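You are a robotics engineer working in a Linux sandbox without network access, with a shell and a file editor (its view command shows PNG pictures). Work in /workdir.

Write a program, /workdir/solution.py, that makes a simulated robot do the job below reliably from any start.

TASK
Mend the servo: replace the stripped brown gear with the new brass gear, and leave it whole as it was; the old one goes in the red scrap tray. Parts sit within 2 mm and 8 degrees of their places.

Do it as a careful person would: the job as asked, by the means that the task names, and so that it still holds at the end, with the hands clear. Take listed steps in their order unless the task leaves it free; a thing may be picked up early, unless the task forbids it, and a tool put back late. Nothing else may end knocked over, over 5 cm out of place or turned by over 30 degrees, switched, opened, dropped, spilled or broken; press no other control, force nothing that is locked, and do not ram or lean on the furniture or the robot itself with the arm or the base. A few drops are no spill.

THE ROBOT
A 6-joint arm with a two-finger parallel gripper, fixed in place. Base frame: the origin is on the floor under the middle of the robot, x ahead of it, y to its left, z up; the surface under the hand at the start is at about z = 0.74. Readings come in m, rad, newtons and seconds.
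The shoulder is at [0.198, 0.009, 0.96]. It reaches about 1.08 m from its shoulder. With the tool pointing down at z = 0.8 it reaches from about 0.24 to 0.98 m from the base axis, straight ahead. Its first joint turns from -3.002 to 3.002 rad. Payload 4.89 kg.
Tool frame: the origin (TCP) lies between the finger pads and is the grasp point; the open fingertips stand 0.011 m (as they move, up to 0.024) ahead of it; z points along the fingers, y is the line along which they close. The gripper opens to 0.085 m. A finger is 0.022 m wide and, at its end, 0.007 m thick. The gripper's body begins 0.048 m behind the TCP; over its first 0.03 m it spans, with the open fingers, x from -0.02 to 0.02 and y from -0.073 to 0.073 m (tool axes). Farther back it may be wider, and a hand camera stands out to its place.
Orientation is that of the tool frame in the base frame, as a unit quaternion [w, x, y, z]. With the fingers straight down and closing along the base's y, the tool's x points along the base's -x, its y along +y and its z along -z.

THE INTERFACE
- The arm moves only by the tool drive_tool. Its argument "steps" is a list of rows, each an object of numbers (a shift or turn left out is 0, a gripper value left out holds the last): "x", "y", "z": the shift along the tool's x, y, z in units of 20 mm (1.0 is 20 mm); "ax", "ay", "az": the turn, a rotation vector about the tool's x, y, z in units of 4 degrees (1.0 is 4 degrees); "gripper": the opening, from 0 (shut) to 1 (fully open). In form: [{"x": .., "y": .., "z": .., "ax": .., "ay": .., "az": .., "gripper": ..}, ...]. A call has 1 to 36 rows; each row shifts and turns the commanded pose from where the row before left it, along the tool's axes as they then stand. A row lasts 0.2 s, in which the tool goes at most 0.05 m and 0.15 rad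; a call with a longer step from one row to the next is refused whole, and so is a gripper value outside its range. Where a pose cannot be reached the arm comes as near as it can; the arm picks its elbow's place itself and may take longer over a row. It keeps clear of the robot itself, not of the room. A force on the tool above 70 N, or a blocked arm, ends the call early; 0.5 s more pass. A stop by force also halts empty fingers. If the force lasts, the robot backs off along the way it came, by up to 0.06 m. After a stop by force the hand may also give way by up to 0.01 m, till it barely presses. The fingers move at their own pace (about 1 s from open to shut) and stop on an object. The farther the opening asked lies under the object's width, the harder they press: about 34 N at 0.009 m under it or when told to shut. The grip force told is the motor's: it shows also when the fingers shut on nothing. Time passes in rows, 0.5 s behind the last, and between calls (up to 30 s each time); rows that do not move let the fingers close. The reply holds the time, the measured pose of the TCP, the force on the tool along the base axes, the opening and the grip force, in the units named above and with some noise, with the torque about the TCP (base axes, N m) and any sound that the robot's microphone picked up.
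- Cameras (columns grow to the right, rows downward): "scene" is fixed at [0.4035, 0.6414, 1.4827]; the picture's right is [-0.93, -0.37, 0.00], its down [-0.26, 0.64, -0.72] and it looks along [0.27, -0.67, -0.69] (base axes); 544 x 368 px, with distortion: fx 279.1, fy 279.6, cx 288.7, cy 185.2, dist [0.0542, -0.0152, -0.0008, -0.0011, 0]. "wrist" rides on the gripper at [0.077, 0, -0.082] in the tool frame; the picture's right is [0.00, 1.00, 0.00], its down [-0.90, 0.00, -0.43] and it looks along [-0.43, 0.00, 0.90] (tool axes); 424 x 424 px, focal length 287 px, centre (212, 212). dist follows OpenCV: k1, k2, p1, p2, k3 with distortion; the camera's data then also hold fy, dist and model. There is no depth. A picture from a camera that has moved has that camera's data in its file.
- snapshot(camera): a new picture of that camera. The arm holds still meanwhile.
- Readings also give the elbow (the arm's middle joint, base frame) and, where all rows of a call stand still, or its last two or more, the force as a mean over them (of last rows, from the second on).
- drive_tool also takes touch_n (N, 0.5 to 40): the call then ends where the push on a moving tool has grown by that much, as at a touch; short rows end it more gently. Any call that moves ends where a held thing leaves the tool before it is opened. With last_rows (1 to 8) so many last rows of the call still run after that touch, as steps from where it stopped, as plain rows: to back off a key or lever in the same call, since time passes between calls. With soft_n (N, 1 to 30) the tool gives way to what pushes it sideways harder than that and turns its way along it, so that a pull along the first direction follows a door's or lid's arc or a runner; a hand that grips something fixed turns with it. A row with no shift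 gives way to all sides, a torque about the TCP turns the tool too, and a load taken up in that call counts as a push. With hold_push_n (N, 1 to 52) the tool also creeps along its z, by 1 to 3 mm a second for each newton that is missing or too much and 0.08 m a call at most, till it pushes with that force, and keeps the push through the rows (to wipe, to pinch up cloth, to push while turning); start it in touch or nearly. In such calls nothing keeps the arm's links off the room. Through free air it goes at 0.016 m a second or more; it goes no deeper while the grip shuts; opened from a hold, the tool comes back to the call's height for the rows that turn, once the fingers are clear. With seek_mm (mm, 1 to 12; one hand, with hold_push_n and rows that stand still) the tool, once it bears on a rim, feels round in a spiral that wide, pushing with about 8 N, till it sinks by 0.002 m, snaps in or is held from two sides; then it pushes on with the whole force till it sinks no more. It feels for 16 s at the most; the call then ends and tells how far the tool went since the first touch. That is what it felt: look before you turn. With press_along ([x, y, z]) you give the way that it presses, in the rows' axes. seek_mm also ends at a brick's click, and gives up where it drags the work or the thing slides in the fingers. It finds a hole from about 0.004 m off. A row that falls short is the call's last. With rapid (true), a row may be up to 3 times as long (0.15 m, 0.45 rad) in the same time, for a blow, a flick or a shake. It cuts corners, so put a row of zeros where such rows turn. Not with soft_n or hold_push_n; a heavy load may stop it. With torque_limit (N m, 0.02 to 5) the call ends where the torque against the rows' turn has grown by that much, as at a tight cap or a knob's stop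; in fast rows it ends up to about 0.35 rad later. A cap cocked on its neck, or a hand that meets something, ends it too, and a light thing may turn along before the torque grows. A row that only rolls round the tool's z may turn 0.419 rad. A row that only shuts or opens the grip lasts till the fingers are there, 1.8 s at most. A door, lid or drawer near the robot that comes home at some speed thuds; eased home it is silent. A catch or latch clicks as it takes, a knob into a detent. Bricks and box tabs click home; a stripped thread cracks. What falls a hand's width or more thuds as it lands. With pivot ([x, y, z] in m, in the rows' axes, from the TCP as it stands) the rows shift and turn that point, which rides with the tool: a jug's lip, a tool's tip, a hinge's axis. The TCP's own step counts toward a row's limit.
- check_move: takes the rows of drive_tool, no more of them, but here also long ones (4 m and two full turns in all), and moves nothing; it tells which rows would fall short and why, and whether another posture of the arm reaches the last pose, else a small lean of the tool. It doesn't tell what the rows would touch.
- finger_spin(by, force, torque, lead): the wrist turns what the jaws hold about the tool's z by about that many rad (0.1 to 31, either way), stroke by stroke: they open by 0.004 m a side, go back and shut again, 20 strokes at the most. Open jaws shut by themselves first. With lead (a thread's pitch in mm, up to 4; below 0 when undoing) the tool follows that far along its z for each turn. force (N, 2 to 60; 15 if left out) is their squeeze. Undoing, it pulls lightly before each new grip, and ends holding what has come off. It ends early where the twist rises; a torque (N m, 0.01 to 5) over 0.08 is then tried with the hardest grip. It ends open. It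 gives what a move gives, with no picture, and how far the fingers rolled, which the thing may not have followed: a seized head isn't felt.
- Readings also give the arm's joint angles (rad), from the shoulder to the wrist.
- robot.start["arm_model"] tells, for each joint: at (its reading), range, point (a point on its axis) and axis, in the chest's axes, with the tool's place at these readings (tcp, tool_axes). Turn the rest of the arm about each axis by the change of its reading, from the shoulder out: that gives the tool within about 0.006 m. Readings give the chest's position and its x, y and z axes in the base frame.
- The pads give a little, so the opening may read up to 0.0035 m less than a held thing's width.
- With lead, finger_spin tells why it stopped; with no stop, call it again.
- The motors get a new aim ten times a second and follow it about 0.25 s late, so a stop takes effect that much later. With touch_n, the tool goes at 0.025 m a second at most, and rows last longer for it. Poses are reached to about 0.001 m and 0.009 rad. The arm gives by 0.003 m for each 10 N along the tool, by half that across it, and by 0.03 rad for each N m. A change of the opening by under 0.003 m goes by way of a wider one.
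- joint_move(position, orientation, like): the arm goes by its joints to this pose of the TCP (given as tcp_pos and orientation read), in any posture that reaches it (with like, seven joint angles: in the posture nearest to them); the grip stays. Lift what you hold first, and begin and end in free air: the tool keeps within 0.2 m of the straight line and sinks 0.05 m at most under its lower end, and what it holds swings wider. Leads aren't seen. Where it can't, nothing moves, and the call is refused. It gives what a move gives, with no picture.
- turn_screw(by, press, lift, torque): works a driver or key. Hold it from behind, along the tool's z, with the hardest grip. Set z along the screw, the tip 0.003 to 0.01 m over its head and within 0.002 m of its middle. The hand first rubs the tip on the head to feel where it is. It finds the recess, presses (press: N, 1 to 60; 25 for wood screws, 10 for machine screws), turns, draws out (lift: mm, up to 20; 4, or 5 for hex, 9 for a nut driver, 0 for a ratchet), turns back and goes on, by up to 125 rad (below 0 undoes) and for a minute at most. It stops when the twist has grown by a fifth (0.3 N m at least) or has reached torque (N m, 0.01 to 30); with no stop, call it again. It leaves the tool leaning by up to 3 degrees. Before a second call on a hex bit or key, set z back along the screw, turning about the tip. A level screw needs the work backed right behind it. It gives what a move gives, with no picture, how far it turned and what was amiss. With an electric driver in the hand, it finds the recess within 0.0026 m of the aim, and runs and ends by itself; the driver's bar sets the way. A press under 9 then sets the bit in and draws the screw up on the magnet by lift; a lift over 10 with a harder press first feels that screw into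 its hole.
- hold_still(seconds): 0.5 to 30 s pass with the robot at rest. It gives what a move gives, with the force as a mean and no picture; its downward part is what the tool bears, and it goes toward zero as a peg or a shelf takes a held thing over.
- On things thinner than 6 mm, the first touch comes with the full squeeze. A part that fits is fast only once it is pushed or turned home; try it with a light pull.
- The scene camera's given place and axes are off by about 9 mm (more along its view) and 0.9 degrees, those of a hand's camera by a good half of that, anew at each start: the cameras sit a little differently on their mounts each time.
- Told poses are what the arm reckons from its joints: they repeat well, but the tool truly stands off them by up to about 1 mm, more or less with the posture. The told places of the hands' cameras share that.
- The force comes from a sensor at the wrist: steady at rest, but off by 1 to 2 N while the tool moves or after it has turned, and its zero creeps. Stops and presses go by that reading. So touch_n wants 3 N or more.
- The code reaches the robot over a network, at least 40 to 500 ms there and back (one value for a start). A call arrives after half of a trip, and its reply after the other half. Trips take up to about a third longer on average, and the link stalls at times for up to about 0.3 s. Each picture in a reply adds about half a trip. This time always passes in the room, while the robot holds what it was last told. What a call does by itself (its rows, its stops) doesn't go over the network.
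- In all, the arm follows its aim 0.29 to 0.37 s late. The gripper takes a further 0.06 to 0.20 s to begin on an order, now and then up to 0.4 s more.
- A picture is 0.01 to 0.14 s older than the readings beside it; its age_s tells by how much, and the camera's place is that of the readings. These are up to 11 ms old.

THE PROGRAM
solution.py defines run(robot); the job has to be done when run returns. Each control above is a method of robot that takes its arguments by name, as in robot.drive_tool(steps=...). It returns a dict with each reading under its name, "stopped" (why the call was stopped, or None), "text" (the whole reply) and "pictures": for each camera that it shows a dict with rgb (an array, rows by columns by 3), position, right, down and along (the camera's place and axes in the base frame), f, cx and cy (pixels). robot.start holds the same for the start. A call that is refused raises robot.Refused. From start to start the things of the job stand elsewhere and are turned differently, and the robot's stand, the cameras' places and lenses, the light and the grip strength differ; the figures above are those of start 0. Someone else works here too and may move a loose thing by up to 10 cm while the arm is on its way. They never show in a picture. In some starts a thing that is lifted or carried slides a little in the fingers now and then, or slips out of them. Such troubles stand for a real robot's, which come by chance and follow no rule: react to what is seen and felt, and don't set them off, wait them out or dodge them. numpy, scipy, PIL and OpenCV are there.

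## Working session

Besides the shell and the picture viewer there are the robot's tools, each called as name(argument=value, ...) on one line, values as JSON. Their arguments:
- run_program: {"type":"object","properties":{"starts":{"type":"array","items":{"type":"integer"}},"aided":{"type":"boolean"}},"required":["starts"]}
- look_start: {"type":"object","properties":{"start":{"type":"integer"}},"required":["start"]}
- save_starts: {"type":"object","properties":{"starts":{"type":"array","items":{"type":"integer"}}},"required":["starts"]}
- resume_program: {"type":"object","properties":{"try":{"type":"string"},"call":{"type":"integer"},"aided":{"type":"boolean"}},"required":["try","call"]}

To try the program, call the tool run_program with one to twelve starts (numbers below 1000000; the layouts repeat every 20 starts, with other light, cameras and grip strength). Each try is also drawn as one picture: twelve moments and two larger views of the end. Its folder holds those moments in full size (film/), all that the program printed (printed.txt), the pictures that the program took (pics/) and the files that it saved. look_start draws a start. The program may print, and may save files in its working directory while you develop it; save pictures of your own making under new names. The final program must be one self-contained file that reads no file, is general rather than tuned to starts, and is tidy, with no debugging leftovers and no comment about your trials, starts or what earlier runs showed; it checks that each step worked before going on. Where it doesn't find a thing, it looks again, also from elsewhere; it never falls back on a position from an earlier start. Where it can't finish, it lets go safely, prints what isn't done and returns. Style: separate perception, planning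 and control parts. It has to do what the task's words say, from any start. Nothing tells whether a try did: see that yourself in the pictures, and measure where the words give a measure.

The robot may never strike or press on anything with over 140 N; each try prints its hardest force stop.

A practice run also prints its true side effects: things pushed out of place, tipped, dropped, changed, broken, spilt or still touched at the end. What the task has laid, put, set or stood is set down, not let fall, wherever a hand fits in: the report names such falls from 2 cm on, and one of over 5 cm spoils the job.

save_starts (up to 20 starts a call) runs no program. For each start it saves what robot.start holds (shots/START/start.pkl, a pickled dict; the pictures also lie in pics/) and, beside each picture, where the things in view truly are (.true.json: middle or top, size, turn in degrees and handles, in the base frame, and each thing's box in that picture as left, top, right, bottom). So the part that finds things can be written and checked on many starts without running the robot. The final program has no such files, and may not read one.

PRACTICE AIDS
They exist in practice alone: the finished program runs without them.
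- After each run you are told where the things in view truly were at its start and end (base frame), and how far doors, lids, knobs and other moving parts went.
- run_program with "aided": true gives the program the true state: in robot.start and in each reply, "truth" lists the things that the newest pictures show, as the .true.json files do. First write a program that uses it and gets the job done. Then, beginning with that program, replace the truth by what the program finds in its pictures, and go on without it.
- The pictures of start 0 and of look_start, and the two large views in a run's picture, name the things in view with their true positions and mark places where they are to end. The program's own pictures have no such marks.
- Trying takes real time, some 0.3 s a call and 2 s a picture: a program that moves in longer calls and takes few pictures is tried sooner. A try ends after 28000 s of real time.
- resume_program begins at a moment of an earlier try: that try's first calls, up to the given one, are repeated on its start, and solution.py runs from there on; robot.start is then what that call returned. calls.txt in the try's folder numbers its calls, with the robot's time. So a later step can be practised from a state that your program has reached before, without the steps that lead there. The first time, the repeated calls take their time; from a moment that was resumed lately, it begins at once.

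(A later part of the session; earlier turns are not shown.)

```bash
cd /workdir && ls -la . dev src runs && cat src/a_geometry.py src/b_things.py src/c_perception.py
```

```text
.:
total 40
drwxr-xr-x  8 agent agent 4096 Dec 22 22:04 .
drwxr-xr-x 22 root  root  4096 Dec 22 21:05 ..
drwxr-xr-x  2 agent agent 4096 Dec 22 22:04 dev
drwxr-xr-x  2 agent agent 4096 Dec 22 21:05 pics
drwxr-xr-x 15 agent agent 4096 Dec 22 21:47 runs
drwxr-xr-x 22 agent agent 4096 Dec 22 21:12 shots
-rw-r--r--  1 agent agent 5720 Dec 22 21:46 solution.py
drwxr-xr-x  2 agent agent 4096 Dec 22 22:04 src
drwxr-xr-x  3 agent agent 4096 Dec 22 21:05 start0

dev:
total 15820
drwxr-xr-x 2 agent agent    4096 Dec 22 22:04 .
drwxr-xr-x 8 agent agent    4096 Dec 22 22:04 ..
-rw-r--r-- 1 agent agent    3761 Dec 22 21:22 base.py
-rw-r--r-- 1 agent agent    2996 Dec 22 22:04 cal.pkl
-rw-r--r-- 1 agent agent    4655 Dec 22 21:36 collect.py
-rw-r--r-- 1 agent agent 2929752 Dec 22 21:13 m_scene0.png
-rw-r--r-- 1 agent agent 3068010 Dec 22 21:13 m_scene10.png
-rw-r--r-- 1 agent agent 5365313 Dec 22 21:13 m_wrist0.png
-rw-r--r-- 1 agent agent     902 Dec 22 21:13 mont.py
-rw-r--r-- 1 agent agent     730 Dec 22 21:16 show.py
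-rw-r--r-- 1 agent agent     536 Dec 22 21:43 t1.py
-rw-r--r-- 1 agent agent    1611 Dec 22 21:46 t2.py
-rw-r--r-- 1 agent agent     976 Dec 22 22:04 t3.py
-rw-r--r-- 1 agent agent    3321 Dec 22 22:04 t4.py
-rw-r--r-- 1 agent agent 2804594 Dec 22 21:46 v.png
-rw-r--r-- 1 agent agent 1969669 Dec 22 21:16 v2.png
-rw-r--r-- 1 agent agent    3949 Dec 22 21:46 vis.py

runs:
total 60
drwxr-xr-x 15 agent agent 4096 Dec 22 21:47 .
drwxr-xr-x  8 agent agent 4096 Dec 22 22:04 ..
drwxr-xr-x  3 agent agent 4096 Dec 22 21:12 002_start1
drwxr-xr-x  4 agent agent 4096 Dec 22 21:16 003_start16
drwxr-xr-x  4 agent agent 4096 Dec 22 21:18 004_start16
drwxr-xr-x  4 agent agent 4096 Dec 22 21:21 005_start16
drwxr-xr-x  4 agent agent 4096 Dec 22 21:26 006_start16
drwxr-xr-x  4 agent agent 4096 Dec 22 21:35 007_start16
drwxr-xr-x  4 agent agent 4096 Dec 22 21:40 008_start0
drwxr-xr-x  4 agent agent 4096 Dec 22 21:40 008_start1
drwxr-xr-x  4 agent agent 4096 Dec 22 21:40 008_start2
drwxr-xr-x  4 agent agent 4096 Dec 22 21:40 008_start3
drwxr-xr-x  4 agent agent 4096 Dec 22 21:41 008_start4
drwxr-xr-x  4 agent agent 4096 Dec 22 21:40 008_start5
drwxr-xr-x  4 agent agent 4096 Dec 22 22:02 009_start16

src:
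total 32
drwxr-xr-x 2 agent agent  4096 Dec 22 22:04 .
drwxr-xr-x 8 agent agent  4096 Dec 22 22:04 ..
-rw-r--r-- 1 agent agent  6078 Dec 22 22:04 a_geometry.py
-rw-r--r-- 1 agent agent  3153 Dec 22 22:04 b_things.py
-rw-r--r-- 1 agent agent 10117 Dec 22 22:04 c_perception.py
"""Mend the servo: swap its stripped gear for the new brass one and close it up again.

Wheel, cover and output gear (with the bearing left on it) are laid on the table, the worn
gear goes into the scrap tray, and the new gear and the other parts are fitted in reverse order.

Sections: geometry, the things of the job, perception, planning, control, the job.
Lengths are in metres, except in the descriptions of shapes, which are in millimetres.
"""
from dataclasses import dataclass

import cv2
import numpy as np
from scipy.optimize import least_squares
from scipy.spatial.transform import Rotation

# ======================================================================================
# Geometry
# ======================================================================================

MM = 1e-3
DEG = np.pi / 180
UP = np.array([0.0, 0.0, 1.0])


def rotation(vector):
    return Rotation.from_rotvec(vector).as_matrix()


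def rotation_vector(matrix):
    return Rotation.from_matrix(matrix).as_rotvec()


def wrap(angle, period=2 * np.pi):
    return (angle + period / 2) % period - period / 2


def heading(angle):
    """Level unit vector(s) at the given angle(s) from the x axis."""
    return np.stack([np.cos(angle), np.sin(angle), np.zeros_like(angle)], -1)


def level_distance(a, b):
    return np.linalg.norm(np.asarray(a)[..., :2] - np.asarray(b)[..., :2], axis=-1)


class Pose:
    """A place p and axes R (as columns)."""

    def __init__(self, p=(0, 0, 0), R=np.eye(3)):
        self.p, self.R = np.array(p, float), np.array(R, float)

    @classmethod
    def upright(cls, p, yaw=0.0):
        return cls(p, rotation(yaw * UP))

    @classmethod
    def downward(cls, p, yaw):
        """A tool pose with the fingers down and the x axis, the camera's side, at yaw."""
        return cls(p, rotation(yaw * UP) @ np.diag([1.0, -1.0, -1.0]))

    def __matmul__(self, other):
        return Pose(self.outer(other.p), self.R @ other.R)

    def inverse(self):
        return Pose(-self.p @ self.R, self.R.T)

    def outer(self, points):
        return np.asarray(points) @ self.R.T + self.p

    def inner(self, points):
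        return (np.asarray(points) - self.p) @ self.R

    def shifted(self, shift):
        return Pose(self.p + shift, self.R)

    def at_height(self, z):
        return Pose([self.p[0], self.p[1], z], self.R)

    def turned(self, vector, about=None):
        about = self.p if about is None else about
        turn = rotation(vector)
        return Pose(about + turn @ (self.p - about), turn @ self.R)

    @property
    def yaw(self):
        return np.arctan2(self.R[1, 0], self.R[0, 0])

    @property
    def tilt(self):
        return np.arccos(np.clip(self.R[2, 2], -1, 1))


class Box:
    def __init__(self, x, y, z):
        self.low, self.high = np.sort(np.array([x, y, z], float)).T * MM

    def distance(self, points):
        """How far points lie outside, negative within."""
        return np.maximum(self.low - points, points - self.high).max(-1)

    def points(self, spacing=6 * MM):
        axes = [np.linspace(a, b, int((b - a) / spacing) + 2) for a, b in zip(self.low, self.high)]
        return np.stack(np.meshgrid(*axes), -1).reshape(-1, 3)


class Cylinder:
    def __init__(self, radius, z):
        self.radius, self.z = radius * MM, np.array(z) * MM

    def distance(self, points):
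        radial = np.hypot(points[..., 0], points[..., 1]) - self.radius
        return np.maximum(radial, np.maximum(self.z[0] - points[..., 2], points[..., 2] - self.z[1]))

    def points(self):
        rim = self.radius * heading(np.arange(0, 360, 15) * DEG)
        return np.concatenate([rim + z * UP for z in self.z])


# Which colour mix is stronger inside an outline than outside it; ANY takes any contrast.
ANY, DARK, RED, BLUE = (0, 0, 0), (-0.5, -0.5, 0), (0.7, -1, 0), (-0.8, 0, 0.8)
NOT_RED, NOT_BLUE = (-1, 0.4, 0), (0.8, 0, -0.8)
# An outline shows always, or only where the wall that it bounds faces to or from the camera.
ALWAYS, NEAR_SIDE, FAR_SIDE = 0, 1, -1


@dataclass
class Outline:
    """Points on an edge, with their outward directions and how sharp it is in pixels."""
    points: np.ndarray
    outward: np.ndarray
    colour: tuple
    side: int = ALWAYS
    blur: float = 0.5
    share: float = 1.0


def circles(radius, z, colour, centres=((0, 0, 0),), **style):
    outward = heading(np.linspace(0, 2 * np.pi, int(8 + 3 * radius) // 2 * 2, endpoint=False))
    points = np.concatenate([centre + radius * outward + z * UP for centre in centres])
    return Outline(points * MM, np.tile(outward, (len(centres), 1)), colour, **style)


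def rectangle(length, width, z, colour, **style):
    points, outward = [], []
    for quarter, (reach, span) in enumerate([(length, width), (width, length)] * 2):
        out, along = heading(quarter * np.pi / 2), heading((quarter + 1) * np.pi / 2)
        for step in np.linspace(-0.44, 0.44, 20):
            points.append(out * reach / 2 + along * span * step + z * UP)
            outward.append(out)
    return Outline(np.array(points) * MM, np.array(outward), colour, **style)


class Shape:
    """A thing's solids and the outlines by which it is seen. Its origin is amid its foot."""

    def __init__(self, solids, outlines=(), period=0.0):
        self.solids, self.period = solids, period
        if outlines:
            counts = [len(o.points) for o in outlines]
            self.points = np.concatenate([o.points for o in outlines])
            self.outward = np.concatenate([o.outward for o in outlines])
            self.colour = np.repeat([o.colour for o in outlines], counts, 0).astype(np.float32)
            self.side = np.repeat([o.side for o in outlines], counts)
            self.blur = np.repeat([o.blur for o in outlines], counts)
            self.share = np.repeat([o.share / n for o, n in zip(outlines, counts)], counts)

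    def distance(self, points):
        return np.min([solid.distance(points) for solid in self.solids], 0)

    def body(self):
        return np.concatenate([solid.points() for solid in self.solids])


# ======================================================================================
# The things of the job
# ======================================================================================

NOMINAL_TABLE_Z = 0.74
FULL_OPENING = 0.085
CAMERA_MOUNT = Pose([0.077, 0, -0.0815], rotation([0, -25.5 * DEG, 0]) @ rotation(90 * DEG * UP))


def fingertip_reach(gap):
    """How far the fingertips stand ahead of the TCP at an opening."""
    return np.interp(gap / MM, [0, 10, 22, 34, 45, 60, 85], [24.2, 24.5, 24.3, 23.5, 22, 19.1, 10.9]) * MM


def hand_shape(gap):
    """Fingers, linkage, body and camera in the tool frame."""
    half, tip = gap / 2 / MM, fingertip_reach(gap) / MM
    solids = [Box((-40, 40), (-45, 45), (-140, -78)), Box((-20, 20), (-73, 73), (-78, -48))]
    for side in (-1, 1):
        solids += [Box((-11.5, 11.5), (side * half, side * (half + 8)), (tip - 18, tip)),
                   Box((-12, 12), (side * half, side * (half + 17)), (tip - 38, tip - 18)),
                   Box((-20, 20), (side * (half - 2), side * (0.6 * half + 48)), (-48, tip - 38))]
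    return Shape(solids)


CAMERA_BODY = Box((40, 105), (-35, 35), (-125, -68))

PLATE_OUTLINES = [rectangle(119.4, 83.4, 10, BLUE, side=FAR_SIDE),
                  rectangle(119.4, 83.4, 0, BLUE, side=NEAR_SIDE)]
VICE_SOLIDS = [Box((-59, 59), (-41, 41), (0, 9.5)), Box((-41, 41), (-31, 31), (0, 30)),
               Box((-43, 43), (-15, 15), (0, 51)), Box((-33, 33), (-16, 16), (0, 53.5)),
               Box((-29, 14), (-12, 12), (54, 67)), Box((-19, 3), (-3, 3), (54, 78))]
COVER_SOLID = Box((-34, 34), (-17, 17), (54, 81))
OUTPUT_X, MIDDLE_X = -16.0, 1.0

OPEN_SERVO = Shape(VICE_SOLIDS, PLATE_OUTLINES + [rectangle(67.6, 33.6, 54, RED, side=FAR_SIDE)], 2 * np.pi)
CLOSED_SERVO = Shape(VICE_SOLIDS + [COVER_SOLID], PLATE_OUTLINES, 2 * np.pi)
SCRAP_TRAY = Shape([Box((-60, 60), (y, y + 3), (0, 30)) for y in (-50, 47)]
                   + [Box((x, x + 3), (-50, 50), (0, 30)) for x in (-60, 57)])
TRAY_FLOOR = 4 * MM

WHEEL = Shape([Cylinder(14.5, (4.5, 9.7)), Cylinder(7, (0, 4.5))],
              [circles(0.9, 10, NOT_RED, 11.5 * heading(np.arange(8) * 45 * DEG), share=2),
               circles(14.9, 10, RED, side=FAR_SIDE, blur=1), circles(14.9, 4, RED, side=NEAR_SIDE, blur=2)],
              45 * DEG)
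COVER = Shape([Box((-33.5, 33.5), (-16.5, 16.5), (0, 26.7))],
              [rectangle(67.7, 33.7, 27, ANY, side=FAR_SIDE), rectangle(68, 34, 0, ANY, side=NEAR_SIDE),
               circles(5.6, 28, ANY, [(OUTPUT_X, 0, 0)], blur=1, share=0.5)], 2 * np.pi)
OUTPUT_GEAR = Shape([Cylinder(11, (0, 5.8)), Cylinder(9, (6, 10.8)), Cylinder(5, (11, 16)), Cylinder(4, (16, 23.8))],
                    [circles(1.3, 24, DARK, blur=0.3), circles(7.9, 11, BLUE), circles(6.1, 11, NOT_BLUE, share=0.5),
                     circles(11.7, 6, ANY, side=FAR_SIDE, blur=2), circles(12, 0, ANY, side=NEAR_SIDE, blur=2)])
GEAR = Shape([Cylinder(11, (0, 4.3)), Cylinder(4.5, (4.3, 11.8))],
             [circles(1.5, 12, DARK, blur=0.3, share=0.7),
              circles(12, 4.5, ANY, side=FAR_SIDE, blur=1.5), circles(12.2, 0, ANY, side=NEAR_SIDE, blur=1.5)])


# ======================================================================================
# Perception
# ======================================================================================

FULL_CONTRAST = 0.08    # colour slope per pixel, as a share of the brightness, of a clear edge


class View:
    """A picture with its camera. `mount` corrects the told pose; `hiders` are (shape, pose)."""

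    def __init__(self, picture, mount=Pose(), hiders=()):
        self.rgb = np.asarray(picture["rgb"], np.float32)
        self.smooth = cv2.GaussianBlur(self.rgb, (0, 0), 0.7)
        axes = np.array([picture["right"], picture["down"], picture["along"]]).T
        self.told = Pose(picture["position"], rotation(rotation_vector(axes)))
        self.camera = self.told @ mount
        self.focal = np.array([picture["f"], picture.get("fy", picture["f"])])
        self.centre = np.array([picture["cx"], picture["cy"]]) - 0.5
        self.hiders = list(hiders)
        if picture.get("dist") is not None:
            matrix = np.diag([*self.focal, 1.0])
            matrix[:2, 2] = self.centre
            self.smooth = cv2.undistort(self.smooth, matrix, np.asarray(picture["dist"], float))

    @property
    def tool(self):
        return self.told @ CAMERA_MOUNT.inverse()

    def project(self, points, camera=None):
        seen = (camera or self.camera).inner(points)
        return seen[..., :2] / np.maximum(seen[..., 2:], 1 * MM) * self.focal + self.centre

    def rays(self, pixels):
        flat = (np.asarray(pixels, float) - self.centre) / self.focal
        return np.concatenate([flat, np.ones_like(flat[..., :1])], -1) @ self.camera.R.T

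    def on_level(self, pixels, z):
        rays = self.rays(pixels)
        return self.camera.p + rays * (z - self.camera.p[2]) / np.minimum(rays[..., 2:], -1e-3)

    def frames(self, pixels, margin=3):
        size = np.array(self.rgb.shape[1::-1])
        return ((pixels >= margin) & (pixels <= size - 1 - margin)).all(-1)

    def colours(self, pixels):
        grid = pixels.astype(np.float32)
        return cv2.remap(self.smooth, grid[..., 0], grid[..., 1], cv2.INTER_CUBIC,
                         borderMode=cv2.BORDER_REPLICATE)

    def hidden(self, points, more=()):
        """Which points have a solid between them and the camera."""
        rays = self.camera.p - points
        path = points[:, None] + rays[:, None] * np.linspace(0.01, 0.8, 80)[:, None]
        hidden = np.zeros(len(points), bool)
        for hiders, margin in ((self.hiders, 0.8 * MM), (more, 0)):
            for shape, pose in hiders:
                hidden |= shape.distance(pose.inner(path)).min(1) < margin
        return hidden

    def silhouette(self, things):
        mask = np.zeros(self.rgb.shape[:2], np.uint8)
        for shape, pose in things:
            for solid in shape.solids:
                points = pose.outer(solid.points())
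                points = points[self.camera.inner(points)[:, 2] > 0.02]
                if len(points) > 2:
                    hull = cv2.convexHull(np.round(self.project(points) * 8).astype(np.int32))
                    cv2.fillConvexPoly(mask, hull, 1, shift=3)
        return mask


class Edges:
    """The outline points of a shape that a view shows, and the picture's edges near them."""

    def __init__(self, view, shape, pose):
        points, outward = pose.outer(shape.points), shape.outward @ pose.R.T
        facing = np.sign(((view.camera.p - points) * outward).sum(1))
        expected = (shape.side * facing >= 0)
        shown = expected & view.frames(view.project(points)) & ~view.hidden(points, [(shape, pose)])
        self.view, self.shape, self.shown = view, shape, shown
        self.points, self.share = shape.points[shown], shape.share[shown]
        self.coverage = self.share.sum() / shape.share[expected].sum()
        self.place(pose)

    def place(self, pose):
        outward = self.shape.outward[self.shown] * 0.1 * MM
        self.pixels = self.view.project(pose.outer(self.points))
        along = self.view.project(pose.outer(self.points + np.cross(UP, outward))) - self.pixels
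        away = self.view.project(pose.outer(self.points + outward)) - self.pixels
        normals = along[:, ::-1] * [1, -1] / np.linalg.norm(along, axis=1, keepdims=True)
        self.normals = normals * np.sign((normals * away).sum(1, keepdims=True))

    def _contrast(self, slope):
        """Edge strength from the inward colour slopes, an array (point, place, rgb)."""
        colour = self.shape.colour[self.shown][:, None]
        return np.where(colour.any(-1), (slope * colour).sum(-1), 0.6 * np.linalg.norm(slope, axis=-1))

    def best_shift(self, slopes, reach):
        """The score and the shift, within reach pixels, at which the outlines lie best."""
        steps = np.arange(-reach, reach + 1)
        shifts = np.stack(np.meshgrid(steps, steps), -1).reshape(-1, 2)
        at = np.round(self.pixels).astype(int)[:, None] + shifts
        found = slopes[at[..., 1].clip(0, len(slopes) - 1), at[..., 0].clip(0, slopes.shape[1] - 1)]
        inward = -np.einsum("nkcd,nd->nkc", found, self.normals.astype(np.float32))
        contrast = self._contrast(inward).clip(0)
        scores = self.share @ (contrast / (contrast + FULL_CONTRAST)) / self.share.sum()
        return scores.max(), shifts[scores.argmax()]

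    def match(self, reach):
        """Find each point's edge within reach pixels across the outline."""
        steps = np.arange(-reach - 1, reach + 1.01, 0.5)
        profile = self.view.colours(self.pixels[:, None] + self.normals[:, None] * steps[:, None])
        brightness = profile.mean((1, 2))[:, None] + 25
        contrast = self._contrast(profile[:, :-2] - profile[:, 2:]) / brightness
        nearness = np.exp(-0.5 * (steps[2:-2] / reach) ** 2)
        peak = (contrast[:, 1:-1] * nearness).argmax(1) + 1
        before, top, after = (contrast[np.arange(len(peak)), peak + k] for k in (-1, 0, 1))
        between = 0.5 * (after - before) / np.maximum(2 * top - before - after, 1e-6)
        self.offsets = steps[peak + 1] + 0.5 * between.clip(-1, 1)
        self.targets = self.pixels + self.normals * self.offsets[:, None]
        self.strength = (top / FULL_CONTRAST).clip(0, 1)

    def misfit(self, pose, camera=None):
        across = ((self.view.project(pose.outer(self.points), camera) - self.targets) * self.normals).sum(1)
        return across * self.strength / self.shape.blur[self.shown]

    def score(self):
        """The share of the shown outlines that lie on clear edges."""
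        near = np.exp(-0.5 * (self.offsets / (0.7 + 0.5 * self.shape.blur[self.shown])) ** 2)
        return float(self.share @ (self.strength * near) / self.share.sum())


def search(view, shape, guess, reach, turns=(0.0,)):
    """The pose near guess, shifted on its level and turned by one of turns, that lies best."""
    soft = cv2.GaussianBlur(view.smooth, (0, 0), 0.6)
    brightness = cv2.blur(soft.mean(2), (7, 7)) + 25
    slopes = np.stack(np.gradient(soft, axis=(1, 0)), -1) / brightness[..., None, None]
    middle = guess.outer([0, 0, shape.points[:, 2].mean()])
    pixels = int(reach * view.focal[0] / np.linalg.norm(middle - view.camera.p)) + 1
    best_score, best = 0, guess
    for turn in turns:
        pose = guess.turned(turn * UP)
        edges = Edges(view, shape, pose)
        if edges.coverage < 0.25:
            continue
        score, shift = edges.best_shift(slopes, pixels)
        if score > best_score:
            best_score, best = score, pose.shifted(view.on_level(view.project(middle) + shift, middle[2]) - middle)
    return best


def refine(views, shape, guess, shift, turn, frame=None):
    """Fit a shape's pose to the edges in views; returns the pose and a score from 0 to 1.

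    shift (mm) and turn (degrees) tell how far it may be off guess, along and about the axes of frame.
    """
    frame = frame or Pose(guess.p)
    spread = np.concatenate([np.array(shift) * MM, np.array(turn) * DEG])

    def posed(x):
        return guess.turned(frame.R @ (x * spread)[3:], frame.p).shifted(frame.R @ (x * spread)[:3])

    def misfit(x):
        pose = posed(x)
        errors = np.concatenate([e.misfit(pose) for e in edges])
        return np.concatenate([0.5 * errors / (1 + errors ** 2 / 4) ** 0.4, x])

    edges = [e for e in (Edges(view, shape, guess) for view in views) if e.coverage >= 0.25]
    if not edges:
        return guess, 0.0
    x = np.zeros(6)
    for reach in (3, 2, 2, 2):
        for e in edges:
            e.match(reach)
        x = least_squares(misfit, x, method="lm", max_nfev=60).x
        for e in edges:
            e.place(posed(x))
    for e in edges:
        e.match(2)
    return posed(x), min(e.score() for e in edges)


def calibrate(views, things):
    """Find how the hand camera truly sits, from views of upright things, given as (shape, pose).

    Returns the mount's correction, the things' poses and the score of the worst fit in each view.
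    """
    def unpack(x):
        poses = [pose.shifted([dx, dy, 0]).turned(turn * UP)
                 for (_, pose), (dx, dy, turn) in zip(things, x[6:].reshape(-1, 3))]
        return Pose(x[:3], rotation(x[3:6])), poses

    def misfit(x):
        mount, poses = unpack(x)
        errors = [e.misfit(poses[k], e.view.told @ mount) for k, e in matches]
        return np.concatenate(errors + [x[:3] / (10 * MM), x[3:6] / DEG])

    x = np.zeros(6 + 3 * len(things))
    for reach in (14 * MM, 3 * MM):
        mount, poses = unpack(x)
        matches, scores = [], np.zeros((len(views), len(things)))
        for n, view in enumerate(views):
            view.camera = view.told @ mount
            for k, (shape, _) in enumerate(things):
                pose = search(view, shape, poses[k], reach)
                pose, scores[n, k] = refine([view], shape, pose, (8, 8, 8), (0.5, 0.5, 4))
                if scores[n, k] > 0.5:
                    matches.append((k, Edges(view, shape, pose)))
                    matches[-1][1].match(2)
        x = least_squares(misfit, x, x_scale=MM, loss="soft_l1").x
    return *unpack(x), scores
```

```bash
cd /workdir && cat dev/base.py dev/collect.py dev/t3.py dev/t4.py dev/show.py
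```

```text
import numpy as np, cv2, pickle
from scipy.spatial.transform import Rotation as Rot
def quat_R(q): return Rot.from_quat([q[1],q[2],q[3],q[0]]).as_matrix()
def R_quat(R):
    q=Rot.from_matrix(R).as_quat(); return [q[3],q[0],q[1],q[2]]
def down(yaw):
    # tool x points along yaw
    c,s=np.cos(yaw),np.sin(yaw)
    return np.array([[c,s,0],[s,-c,0],[0,0,-1.]])
class Arm:
    def __init__(s,robot):
        s.r=robot; s.last=robot.start; s.n=0; s.log=[]
        s.sync()
        s.truth={}
        s.note(robot.start)
    def note(s,o):
        for t in o.get('truth',[]) if isinstance(o.get('truth',[]),list) else o['truth'].get('things',[]): s.truth[t['name']]=t
    def sync(s):
        s.p=np.array(s.last['tcp_pos']); s.R=quat_R(s.last['orientation'])
    def drive(s,rows,**k):
        o=s.r.drive_tool(steps=rows,**k); s.last=o; s.note(o)
        p0=s.p.copy()
        for r in rows:
            s.p=s.p+s.R@np.array([r.get(a,0) for a in 'xyz'])*0.02
            s.R=s.R@Rot.from_rotvec(np.radians([4*r.get(a,0) for a in('ax','ay','az')])).as_matrix()
        if o['stopped'] or 'hold_push_n' in k:
            d=s.p-p0
            if np.linalg.norm(d)<1e-6: d=s.R[:,2]
            d=d/np.linalg.norm(d); s.p=p0+d*(d@(np.array(o['tcp_pos'])-p0))
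        return o
    def rows(s,p,R=None,g=None,step=0.04,turn=0.13,p0=None,R0=None):
        p0=s.p if p0 is None else p0; R0=s.R if R0 is None else R0
        R=R0 if R is None else R
        rv=Rot.from_matrix(R0.T@R).as_rotvec(); d=np.array(p)-p0
        n=max(1,int(np.ceil(max(np.linalg.norm(d)/step,np.linalg.norm(rv)/turn))))
        out=[];Rc=R0
        for i in range(n):
            t=Rc.T@d/n/0.02; a=np.degrees(rv)/n/4
            r=dict(x=t[0],y=t[1],z=t[2],ax=a[0],ay=a[1],az=a[2]); r={k:float(v) for k,v in r.items()}
            if g is not None: r['gripper']=float(np.clip(g/0.085,0,1))
            out.append(r); Rc=Rc@Rot.from_rotvec(rv/n).as_matrix()
        return out
    def go(s,p,R=None,g=None,step=0.04,turn=0.13,still=0,**k):
        rows=s.rows(p,R,g,step,turn)+[{}]*still
        while rows:
            o=s.drive(rows[:36],**k); rows=rows[36:]
            if o['stopped']: break
        return o
    def snap(s,tag=''):
        o=s.r.snapshot(camera='wrist'); s.note(o)
        pic=dict(o['pictures']['wrist']); pic['tcp']=o.get('tcp_pos',s.last['tcp_pos']); pic['q']=o.get('orientation',s.last['orientation']); pic['tag']=tag; pic['truth']=o.get('truth'); pic['gap']=s.last['finger_gap']
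        pickle.dump(pic,open(f'p{s.n:02d}_{tag}.pkl','wb')); s.n+=1
        return pic
    def say(s,tag=''):
        o=s.last; f=lambda v,k=1,n=1:' '.join(f'{x*k:.{n}f}' for x in v)
        skip=('clock','tcp_pos','ft_force','wrist_torque','finger_gap','grasp_force','stopped','text','pictures','truth','orientation','joint','elbow','chest','arm_model','mean force')
        print(tag,'p',f(o['tcp_pos'],1000),'cz',f([s.p[2]],1000),'F',f(o.get('mean force',o['ft_force'])),'Tz',o['wrist_torque'][2],'gap',f([o['finger_gap']],1000),'gf',o['grasp_force'],(o['stopped'] or '').replace('the force on the tool changed by as much as was asked','TOUCH').split('; the commanded')[0],{k:v for k,v in o.items() if not k.startswith(skip)} or '')
    def tr(s,*names):
        for t in s.truth.values():
            if any(n in t['name'] for n in names): print('    ',t['name'],t['centre'],t['yaw'],t['tilt'],t['foot_top_z'])
CAMP=np.array([0.077,0,-0.082]); a_=np.radians(25.4)
CAMR=np.array([[0,1,0],[-np.cos(a_),0,-np.sin(a_)],[-np.sin(a_),0,np.cos(a_)]]).T
def cam_pose(pos,target,right):
    al=np.array(target,float)-pos; al/=np.linalg.norm(al); r=np.array(right,float); r-=al*(r@al); r/=np.linalg.norm(r); d=np.cross(al,r)
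    R=np.array([r,d,al]).T@CAMR.T
    return np.array(pos)-R@CAMP,R
def run(robot):
    A=Arm(robot)
    import sys
    out=open('log.txt','w'); old=sys.stdout; sys.stdout=out
    notes=[]
    try: job(A,notes)
    except Exception as e: notes.append(repr(e))
    finally: sys.stdout=old; out.close()
    print('\n'.join(notes)[-900:])
def job(A,notes):
    held=[None,None]; seen={}
    d0=A.drive
    def drive(rows,**k):
        o=d0(rows,**k)
        e=np.array(o['tcp_pos'])-A.p
        if abs(e[2])>0.0009 and abs(o['ft_force'][2])<1.2 and not o['stopped']: print('REBASE',e.round(4)); A.p[2]+=e[2]
        if o.get('heard'): print('HEARD',o['heard'],o['clock'])
        if o['stopped'] and 'as much' not in o['stopped']: notes.append(f"{o['clock']} {o['stopped'][:90]}")
        for t in o['truth']:
            if 'centre' not in t: continue
            c=np.array(t['centre']); n=t['name']
            if n==held[0]:
                rel=A.R.T@(c-o['tcp_pos']); print('   rel',o['clock'],(rel*1000).round(1),t['yaw'],t['tilt'],o['tcp_pos'],o['finger_gap'])
                if held[1] is not None and (np.abs(rel-held[1]).max()>0.0016): notes.append(f"{o['clock']} SLIDE {n} {((rel-held[1])*1000).round(1)} tilt {t['tilt']}"); held[1]=rel
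                if held[1] is None: held[1]=rel
            elif n in seen and np.abs(seen[n]-c).max()>0.0025 and 'bearing' not in n: notes.append(f"{o['clock']} MOVED {n} {seen[n]} {c} {t.get('yaw')} {t.get('tilt')} tcp {o['tcp_pos']}")
            seen[n]=c
        return o
    A.drive=drive
    for n,t in A.truth.items():
        if 'centre' in t: seen[n]=np.array(t['centre'])
    T=lambda n:np.array([t for k,t in A.truth.items() if n in k][0]['centre'][:2])
    S=T('vice'); az=np.arctan2(S[1],S[0]); u=S/np.linalg.norm(S); v=np.array([-u[1],u[0]])
    A.go([*A.p[:2],1.08])
    for s in (0,0.13,-0.13):
        A.go([*(S-0.03*u+s*v),1.08],down(az+np.pi)); A.snap('survey')
    def frame():
        y=np.radians(A.truth['servo in its vice']['yaw']); return T('vice'),y,np.array([np.cos(y),np.sin(y)]),np.array([-np.sin(y),np.cos(y)])
    S,y,ex,ey=frame(); W=S-0.0162*ex
    for dy,dx,dl,z in((70,0,0,0.87),(35,-0.04,0.04,0.87),(0,0,0,0.95),(-35,-0.04,-0.04,0.87),(-70,0,0,0.87),(0,-0.06,0,0.87)):
        R=down(y+np.pi+np.radians(dy)); A.go(np.array([*W,z])+R[:,0]*dx+R[:,1]*dl,R,still=1); A.snap('cal')
    R=down(y+np.pi)
    obst=[(T('brass'),0.07),(np.array(A.truth['scrap tray']['top'][:2]),0.14)]
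    if 'white servo tray' in A.truth: obst.append((T('white servo'),0.19))
    spots=[]
    for k in range(3):
        c=[S+a*ex+b*ey for a in np.arange(-.2,.2,.01) for b in np.arange(-.25,-.115,.01)]
        c=[p for p in c if all(np.linalg.norm(p-q)>r for q,r in obst)]
        p=min(c,key=lambda p:np.linalg.norm(p-S)); spots.append(p); obst.append((p,0.075))
    def take(n,z,w,tag):
        xy=T(n); A.go([*xy,0.885],R,g=w+0.014,still=2)
        A.go([*xy,z+0.03],R); A.snap(tag+'_hover'); xy=T(n); A.go([*xy,z+0.03],R)
        A.go([*xy,z],R,step=0.01); A.snap(tag+'_at')
        A.drive([dict(gripper=0.0),{},{}]); A.say(tag+' shut')
        held[:]=[[k for k in A.truth if n in k][0],None]; A.drive([{}])
        A.go([*xy,z+0.015],step=0.003); A.go([*xy,0.885],step=0.015); A.snap(tag+'_held')
    def release(w):
        held[0]=None; A.drive([dict(gripper=(w+0.012)/0.085),{}]); A.go([*A.p[:2],0.885],step=0.02)
    def put(xy,z,w,tag):
        A.go([*xy,0.885],step=0.025); A.go([*xy,z+0.008],step=0.02); A.go([*xy,z-0.006],step=0.001,touch_n=3); A.say('put'); release(w)
    def ins(off,z,w,tag):
        S,y,ex,ey=frame(); xy=S+off*ex
        A.go([*xy,0.885],step=0.025); A.snap(tag+'_over'); A.go([*xy,z+0.02],step=0.005,touch_n=5); A.say('ins0')
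        A.go([*xy,z-0.005],step=0.001,still=2); A.say('ins'); A.snap(tag+'_in')
        A.go([*xy,A.last['tcp_pos'][2]]); release(w); A.snap(tag+'_done')
    take('wheel',0.8485,0.03,'wheel0'); put(spots[0],0.7645,0.03,'wheel')
    take('cover',0.825,0.034,'cover0'); put(spots[1],0.771,0.034,'cover')
    A.go([*S,0.885]); A.snap('open')
    take('output',0.830,0.022,'output0'); put(spots[2],0.763,0.022,'output')
    take('brown',0.8255,0.022,'brown0'); put(A.truth['scrap tray']['top'][:2],0.768,0.022,'brown'); A.snap('scrap')
    take('brass',A.truth['new brass gear']['foot_top_z'][0]+0.025,0.022,'brass1'); ins(0.0006,0.8267,0.022,'brass')
    take('output',0.765,0.022,'output1'); ins(-0.0162,0.8323,0.022,'output')
    take('cover',0.771,0.034,'cover1'); ins(0,0.825,0.034,'cover')
    take('wheel',0.7648,0.03,'wheel1'); ins(-0.0162,0.8488,0.03,'wheel')
    notes.append(' '.join(f"{k.split()[1]}:{t['centre'][2]}" for k,t in A.truth.items() if 'gear' in k or 'wheel' in k or 'bear' in k))
import glob,pickle,time
exec(''.join(open(f).read() for f in sorted(glob.glob('src/[abc]_*.py'))))
np.set_printoptions(precision=2,suppress=True,linewidth=170)
def load(g): return [pickle.load(open(f,'rb')) for f in sorted(glob.glob(g))]
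def truth(p,n): 
    t=[t for t in p['truth'] if n in t['name']][0]; return Pose.upright([*t['centre'][:2],t['foot_top_z'][0]],t['yaw']*DEG)
def mk(p,m=Pose()):
    v=View(p,m); v.hiders=[(hand_shape(p['gap']),v.tool)]; return v
if __name__=='__main__':
  cal={}
  for s in range(6):
    P=load(f'runs/008_start{s}/p*cal.pkl'); t=time.time()
    S,W=truth(P[0],'vice'),truth(P[0],'wheel')
    m,(S1,W1),sc=calibrate([mk(p) for p in P],[(CLOSED_SERVO,S),(WHEEL,W)])
    print(s,m.p/MM,rotation_vector(m.R)/DEG,(S1.p-S.p)[:2]/MM,round((S1.yaw-S.yaw)/DEG,2),'wheel in servo',S1.inner(W1.p)/MM,round((W1.yaw-S1.yaw)/DEG,2),sc.min(0),round(time.time()-t,1))
    cal[s]=(m.p,m.R,S1.p,S1.R,W1.p,W1.R)
  pickle.dump(cal,open('dev/cal.pkl','wb'))
exec(open('dev/t3.py').read().split("if __name__")[0])
cal=pickle.load(open('dev/cal.pkl','rb'))
# linear least squares with named parameters
rows=[];names={};prior={}
def P(n,s):
    if n not in names: names[n]=len(names); prior[n]=s
    return names[n]
def groups(shape):
    key=np.c_[shape.points[:,2],shape.side,shape.colour,shape.blur]; ch=np.r_[0,np.cumsum((np.diff(key,axis=0)!=0).any(1))]; return ch
def add(s,vi,v,shape,name,pose,S,inst=None,show=None):
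    p=search(v,shape,pose,2*MM); p,sc=refine([v],shape,p,(1,1,1),(.1,.1,1))
    if sc<0.6: print('low',s,vi,name,round(sc,2)); return
    e=Edges(v,shape,p); e.match(2); X=pose.outer(e.points); g=groups(shape)[e.shown]
    def d(dX=0,cam=None): return ((v.project(X+dX,cam)-v.project(X))*e.normals).sum(1)/0.1
    r=((v.project(X)-e.targets)*e.normals).sum(1); J={}
    I=np.eye(3)
    for k in range(3):
        J[P(f'm{s}t{k}',10)]=d(cam=v.camera@Pose(I[k]*.1*MM)); J[P(f'm{s}r{k}',1)]=d(cam=v.camera@Pose(R=rotation(I[k]*.1*DEG)))
        J[P(f'_v{s}{vi}t{k}',.12)]=d(cam=v.camera@Pose(I[k]*.1*MM)); J[P(f'_v{s}{vi}r{k}',.02)]=d(cam=v.camera@Pose(R=rotation(I[k]*.1*DEG)))
    J[P(f'f{s}',FS)]=((v.project(X)-v.centre)*e.normals).sum(1)*0.01
    for k in range(2):
        J[P(f'_S{s}{k}',5)]=d(I[k]*.1*MM)
        if inst: J[P(f'_S{s}{k}{inst}',.5)]=d(I[k]*.1*MM)
        if name!='servo':
            J[P(f'{name} pos{k}',1)]=d(S.R[:,k]*.1*MM); J[P(f'_{name}{s} pos{k}',.1)]=d(S.R[:,k]*.1*MM)
    J[P(f'_S{s}y',5)]=d(np.cross(UP,X-S.p)*.1*DEG)
    if inst: J[P(f'_S{s}y{inst}',.3)]=d(np.cross(UP,X-S.p)*.1*DEG)
    for k in set(g):
        J[P(f'{name} o{k} grow',1)]=d(shape.outward[e.shown]@pose.R.T*.1*MM)*(g==k)
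        if not(name=='wheel' and k==0): J[P(f'{name} o{k} z',1)]=d(UP*.1*MM)*(g==k)
    w=e.strength/shape.blur[e.shown]*(np.abs(e.offsets)<1.8)
    rows.append((J,r,w))
import sys
FS=float(sys.argv[1])
for s in range(6):
    m=Pose(*cal[s][:2]); S=Pose(*cal[s][2:4])
    seat=lambda x,z:S@Pose([x*MM,0,z*MM])
    for vi,p in enumerate(load(f'runs/008_start{s}/p*.pkl')):
        v=mk(p,m); t=p['tag']
        if t in('cal','wheel0_hover','wheel0_at'):
            add(s,vi,v,CLOSED_SERVO,'servo',S,S); add(s,vi,v,WHEEL,'wheel',seat(OUTPUT_X,84),S)
            v.hiders.append((WHEEL,seat(OUTPUT_X,84))); add(s,vi,v,COVER,'cover',seat(0,54),S)
        if t in('cover0_hover','cover0_at'):
            add(s,vi,v,CLOSED_SERVO,'servo',S,S,'c'); add(s,vi,v,COVER,'cover',seat(0,54),S,'c')
        if t in('open','output0_hover','output0_at'):
            add(s,vi,v,OUTPUT_GEAR,'output',seat(OUTPUT_X,67),S,'o'); v.hiders.append((OUTPUT_GEAR,seat(OUTPUT_X,67))); add(s,vi,v,OPEN_SERVO,'servo',S,S,'o')
        if t in('brown0_hover','brown0_at','brown0_held'):
            add(s,vi,v,OPEN_SERVO,'servo',S,S,'b')
        if t=='brass_done' and s!=5:
            add(s,vi,v,OPEN_SERVO,'servo',S,S,'d')
n=len(names); x=np.zeros(n)
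for it in range(4):
    H=np.diag([1/prior[k]**2 for k in names]); b=np.zeros(n)
    for J,r,w in rows:
        i=list(J); A=np.array(list(J.values())).T; ww=w/np.sqrt(1+((r+A@x[i])*w)**2*(it>0)); A=A*ww[:,None]; H[np.ix_(i,i)]+=A.T@A; b[i]-=A.T@(r*ww)
    C=np.linalg.inv(H); x=C@b
print('; '.join(f'{k} {x[i]:.2f}±{C[i,i]**.5:.2f}' for k,i in sorted(names.items()) if k[0]!='_' and (k[0]!='m' or 'r' in k)))
import sys,glob,pickle,cv2,numpy as np
# show.py glob cols scale [crop x0 y0 x1 y1]
fs=sorted(f for g in sys.argv[1].split(',') for f in glob.glob(g)); c=int(sys.argv[2]); sc=float(sys.argv[3])
ims=[]
for f in fs:
    im=pickle.load(open(f,'rb'))['rgb'][...,::-1].copy() if f.endswith('pkl') else cv2.imread(f)
    if len(sys.argv)>4:
        x0,y0,x1,y1=map(int,sys.argv[4:8]); im=im[y0:y1,x0:x1]
    im=cv2.resize(im,None,fx=sc,fy=sc,interpolation=cv2.INTER_CUBIC if sc>1 else cv2.INTER_AREA)
    cv2.putText(im,f.split('/')[1][:3]+' '+f.split('/')[-1][:-4],(3,14),0,0.5,(0,255,0),1); ims.append(im)
while len(ims)%c: ims.append(ims[0]*0)
cv2.imwrite('dev/v.png',np.vstack([np.hstack(ims[j:j+c]) for j in range(0,len(ims),c)]))
```

```bash
cd /workdir && python dev/show.py "runs/008_start0/p0*.pkl,runs/008_start0/p1*.pkl" 5 0.9 && ls runs/008_start0 runs/009_start16 | tr '\n' ' '
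```

```text
runs/008_start0: calls.txt film film.png log.txt p00_survey.pkl p01_survey.pkl p02_survey.pkl p03_cal.pkl p04_cal.pkl p05_cal.pkl p06_cal.pkl p07_cal.pkl p08_cal.pkl p09_wheel0_hover.pkl p10_wheel0_at.pkl p11_wheel0_held.pkl p12_cover0_hover.pkl p13_cover0_at.pkl p14_cover0_held.pkl p15_open.pkl p16_output0_hover.pkl p17_output0_at.pkl p18_output0_held.pkl p19_brown0_hover.pkl p20_brown0_at.pkl p21_brown0_held.pkl p22_scrap.pkl p23_brass1_hover.pkl p24_brass1_at.pkl p25_brass1_held.pkl p26_brass_over.pkl p27_brass_in.pkl p28_brass_done.pkl p29_output1_hover.pkl p30_output1_at.pkl p31_output1_held.pkl p32_output_over.pkl p33_output_in.pkl p34_output_done.pkl p35_cover1_hover.pkl p36_cover1_at.pkl p37_cover1_held.pkl p38_cover_over.pkl p39_cover_in.pkl p40_cover_done.pkl p41_wheel1_hover.pkl p42_wheel1_at.pkl p43_wheel1_held.pkl p44_wheel_over.pkl p45_wheel_in.pkl p46_wheel_done.pkl pics printed.txt solution.py  runs/009_start16: calls.txt film film.png p00_wheel.pkl p01_cover.pkl p02_output.pkl p03_brown.pkl pics printed.txt solution.py 
```

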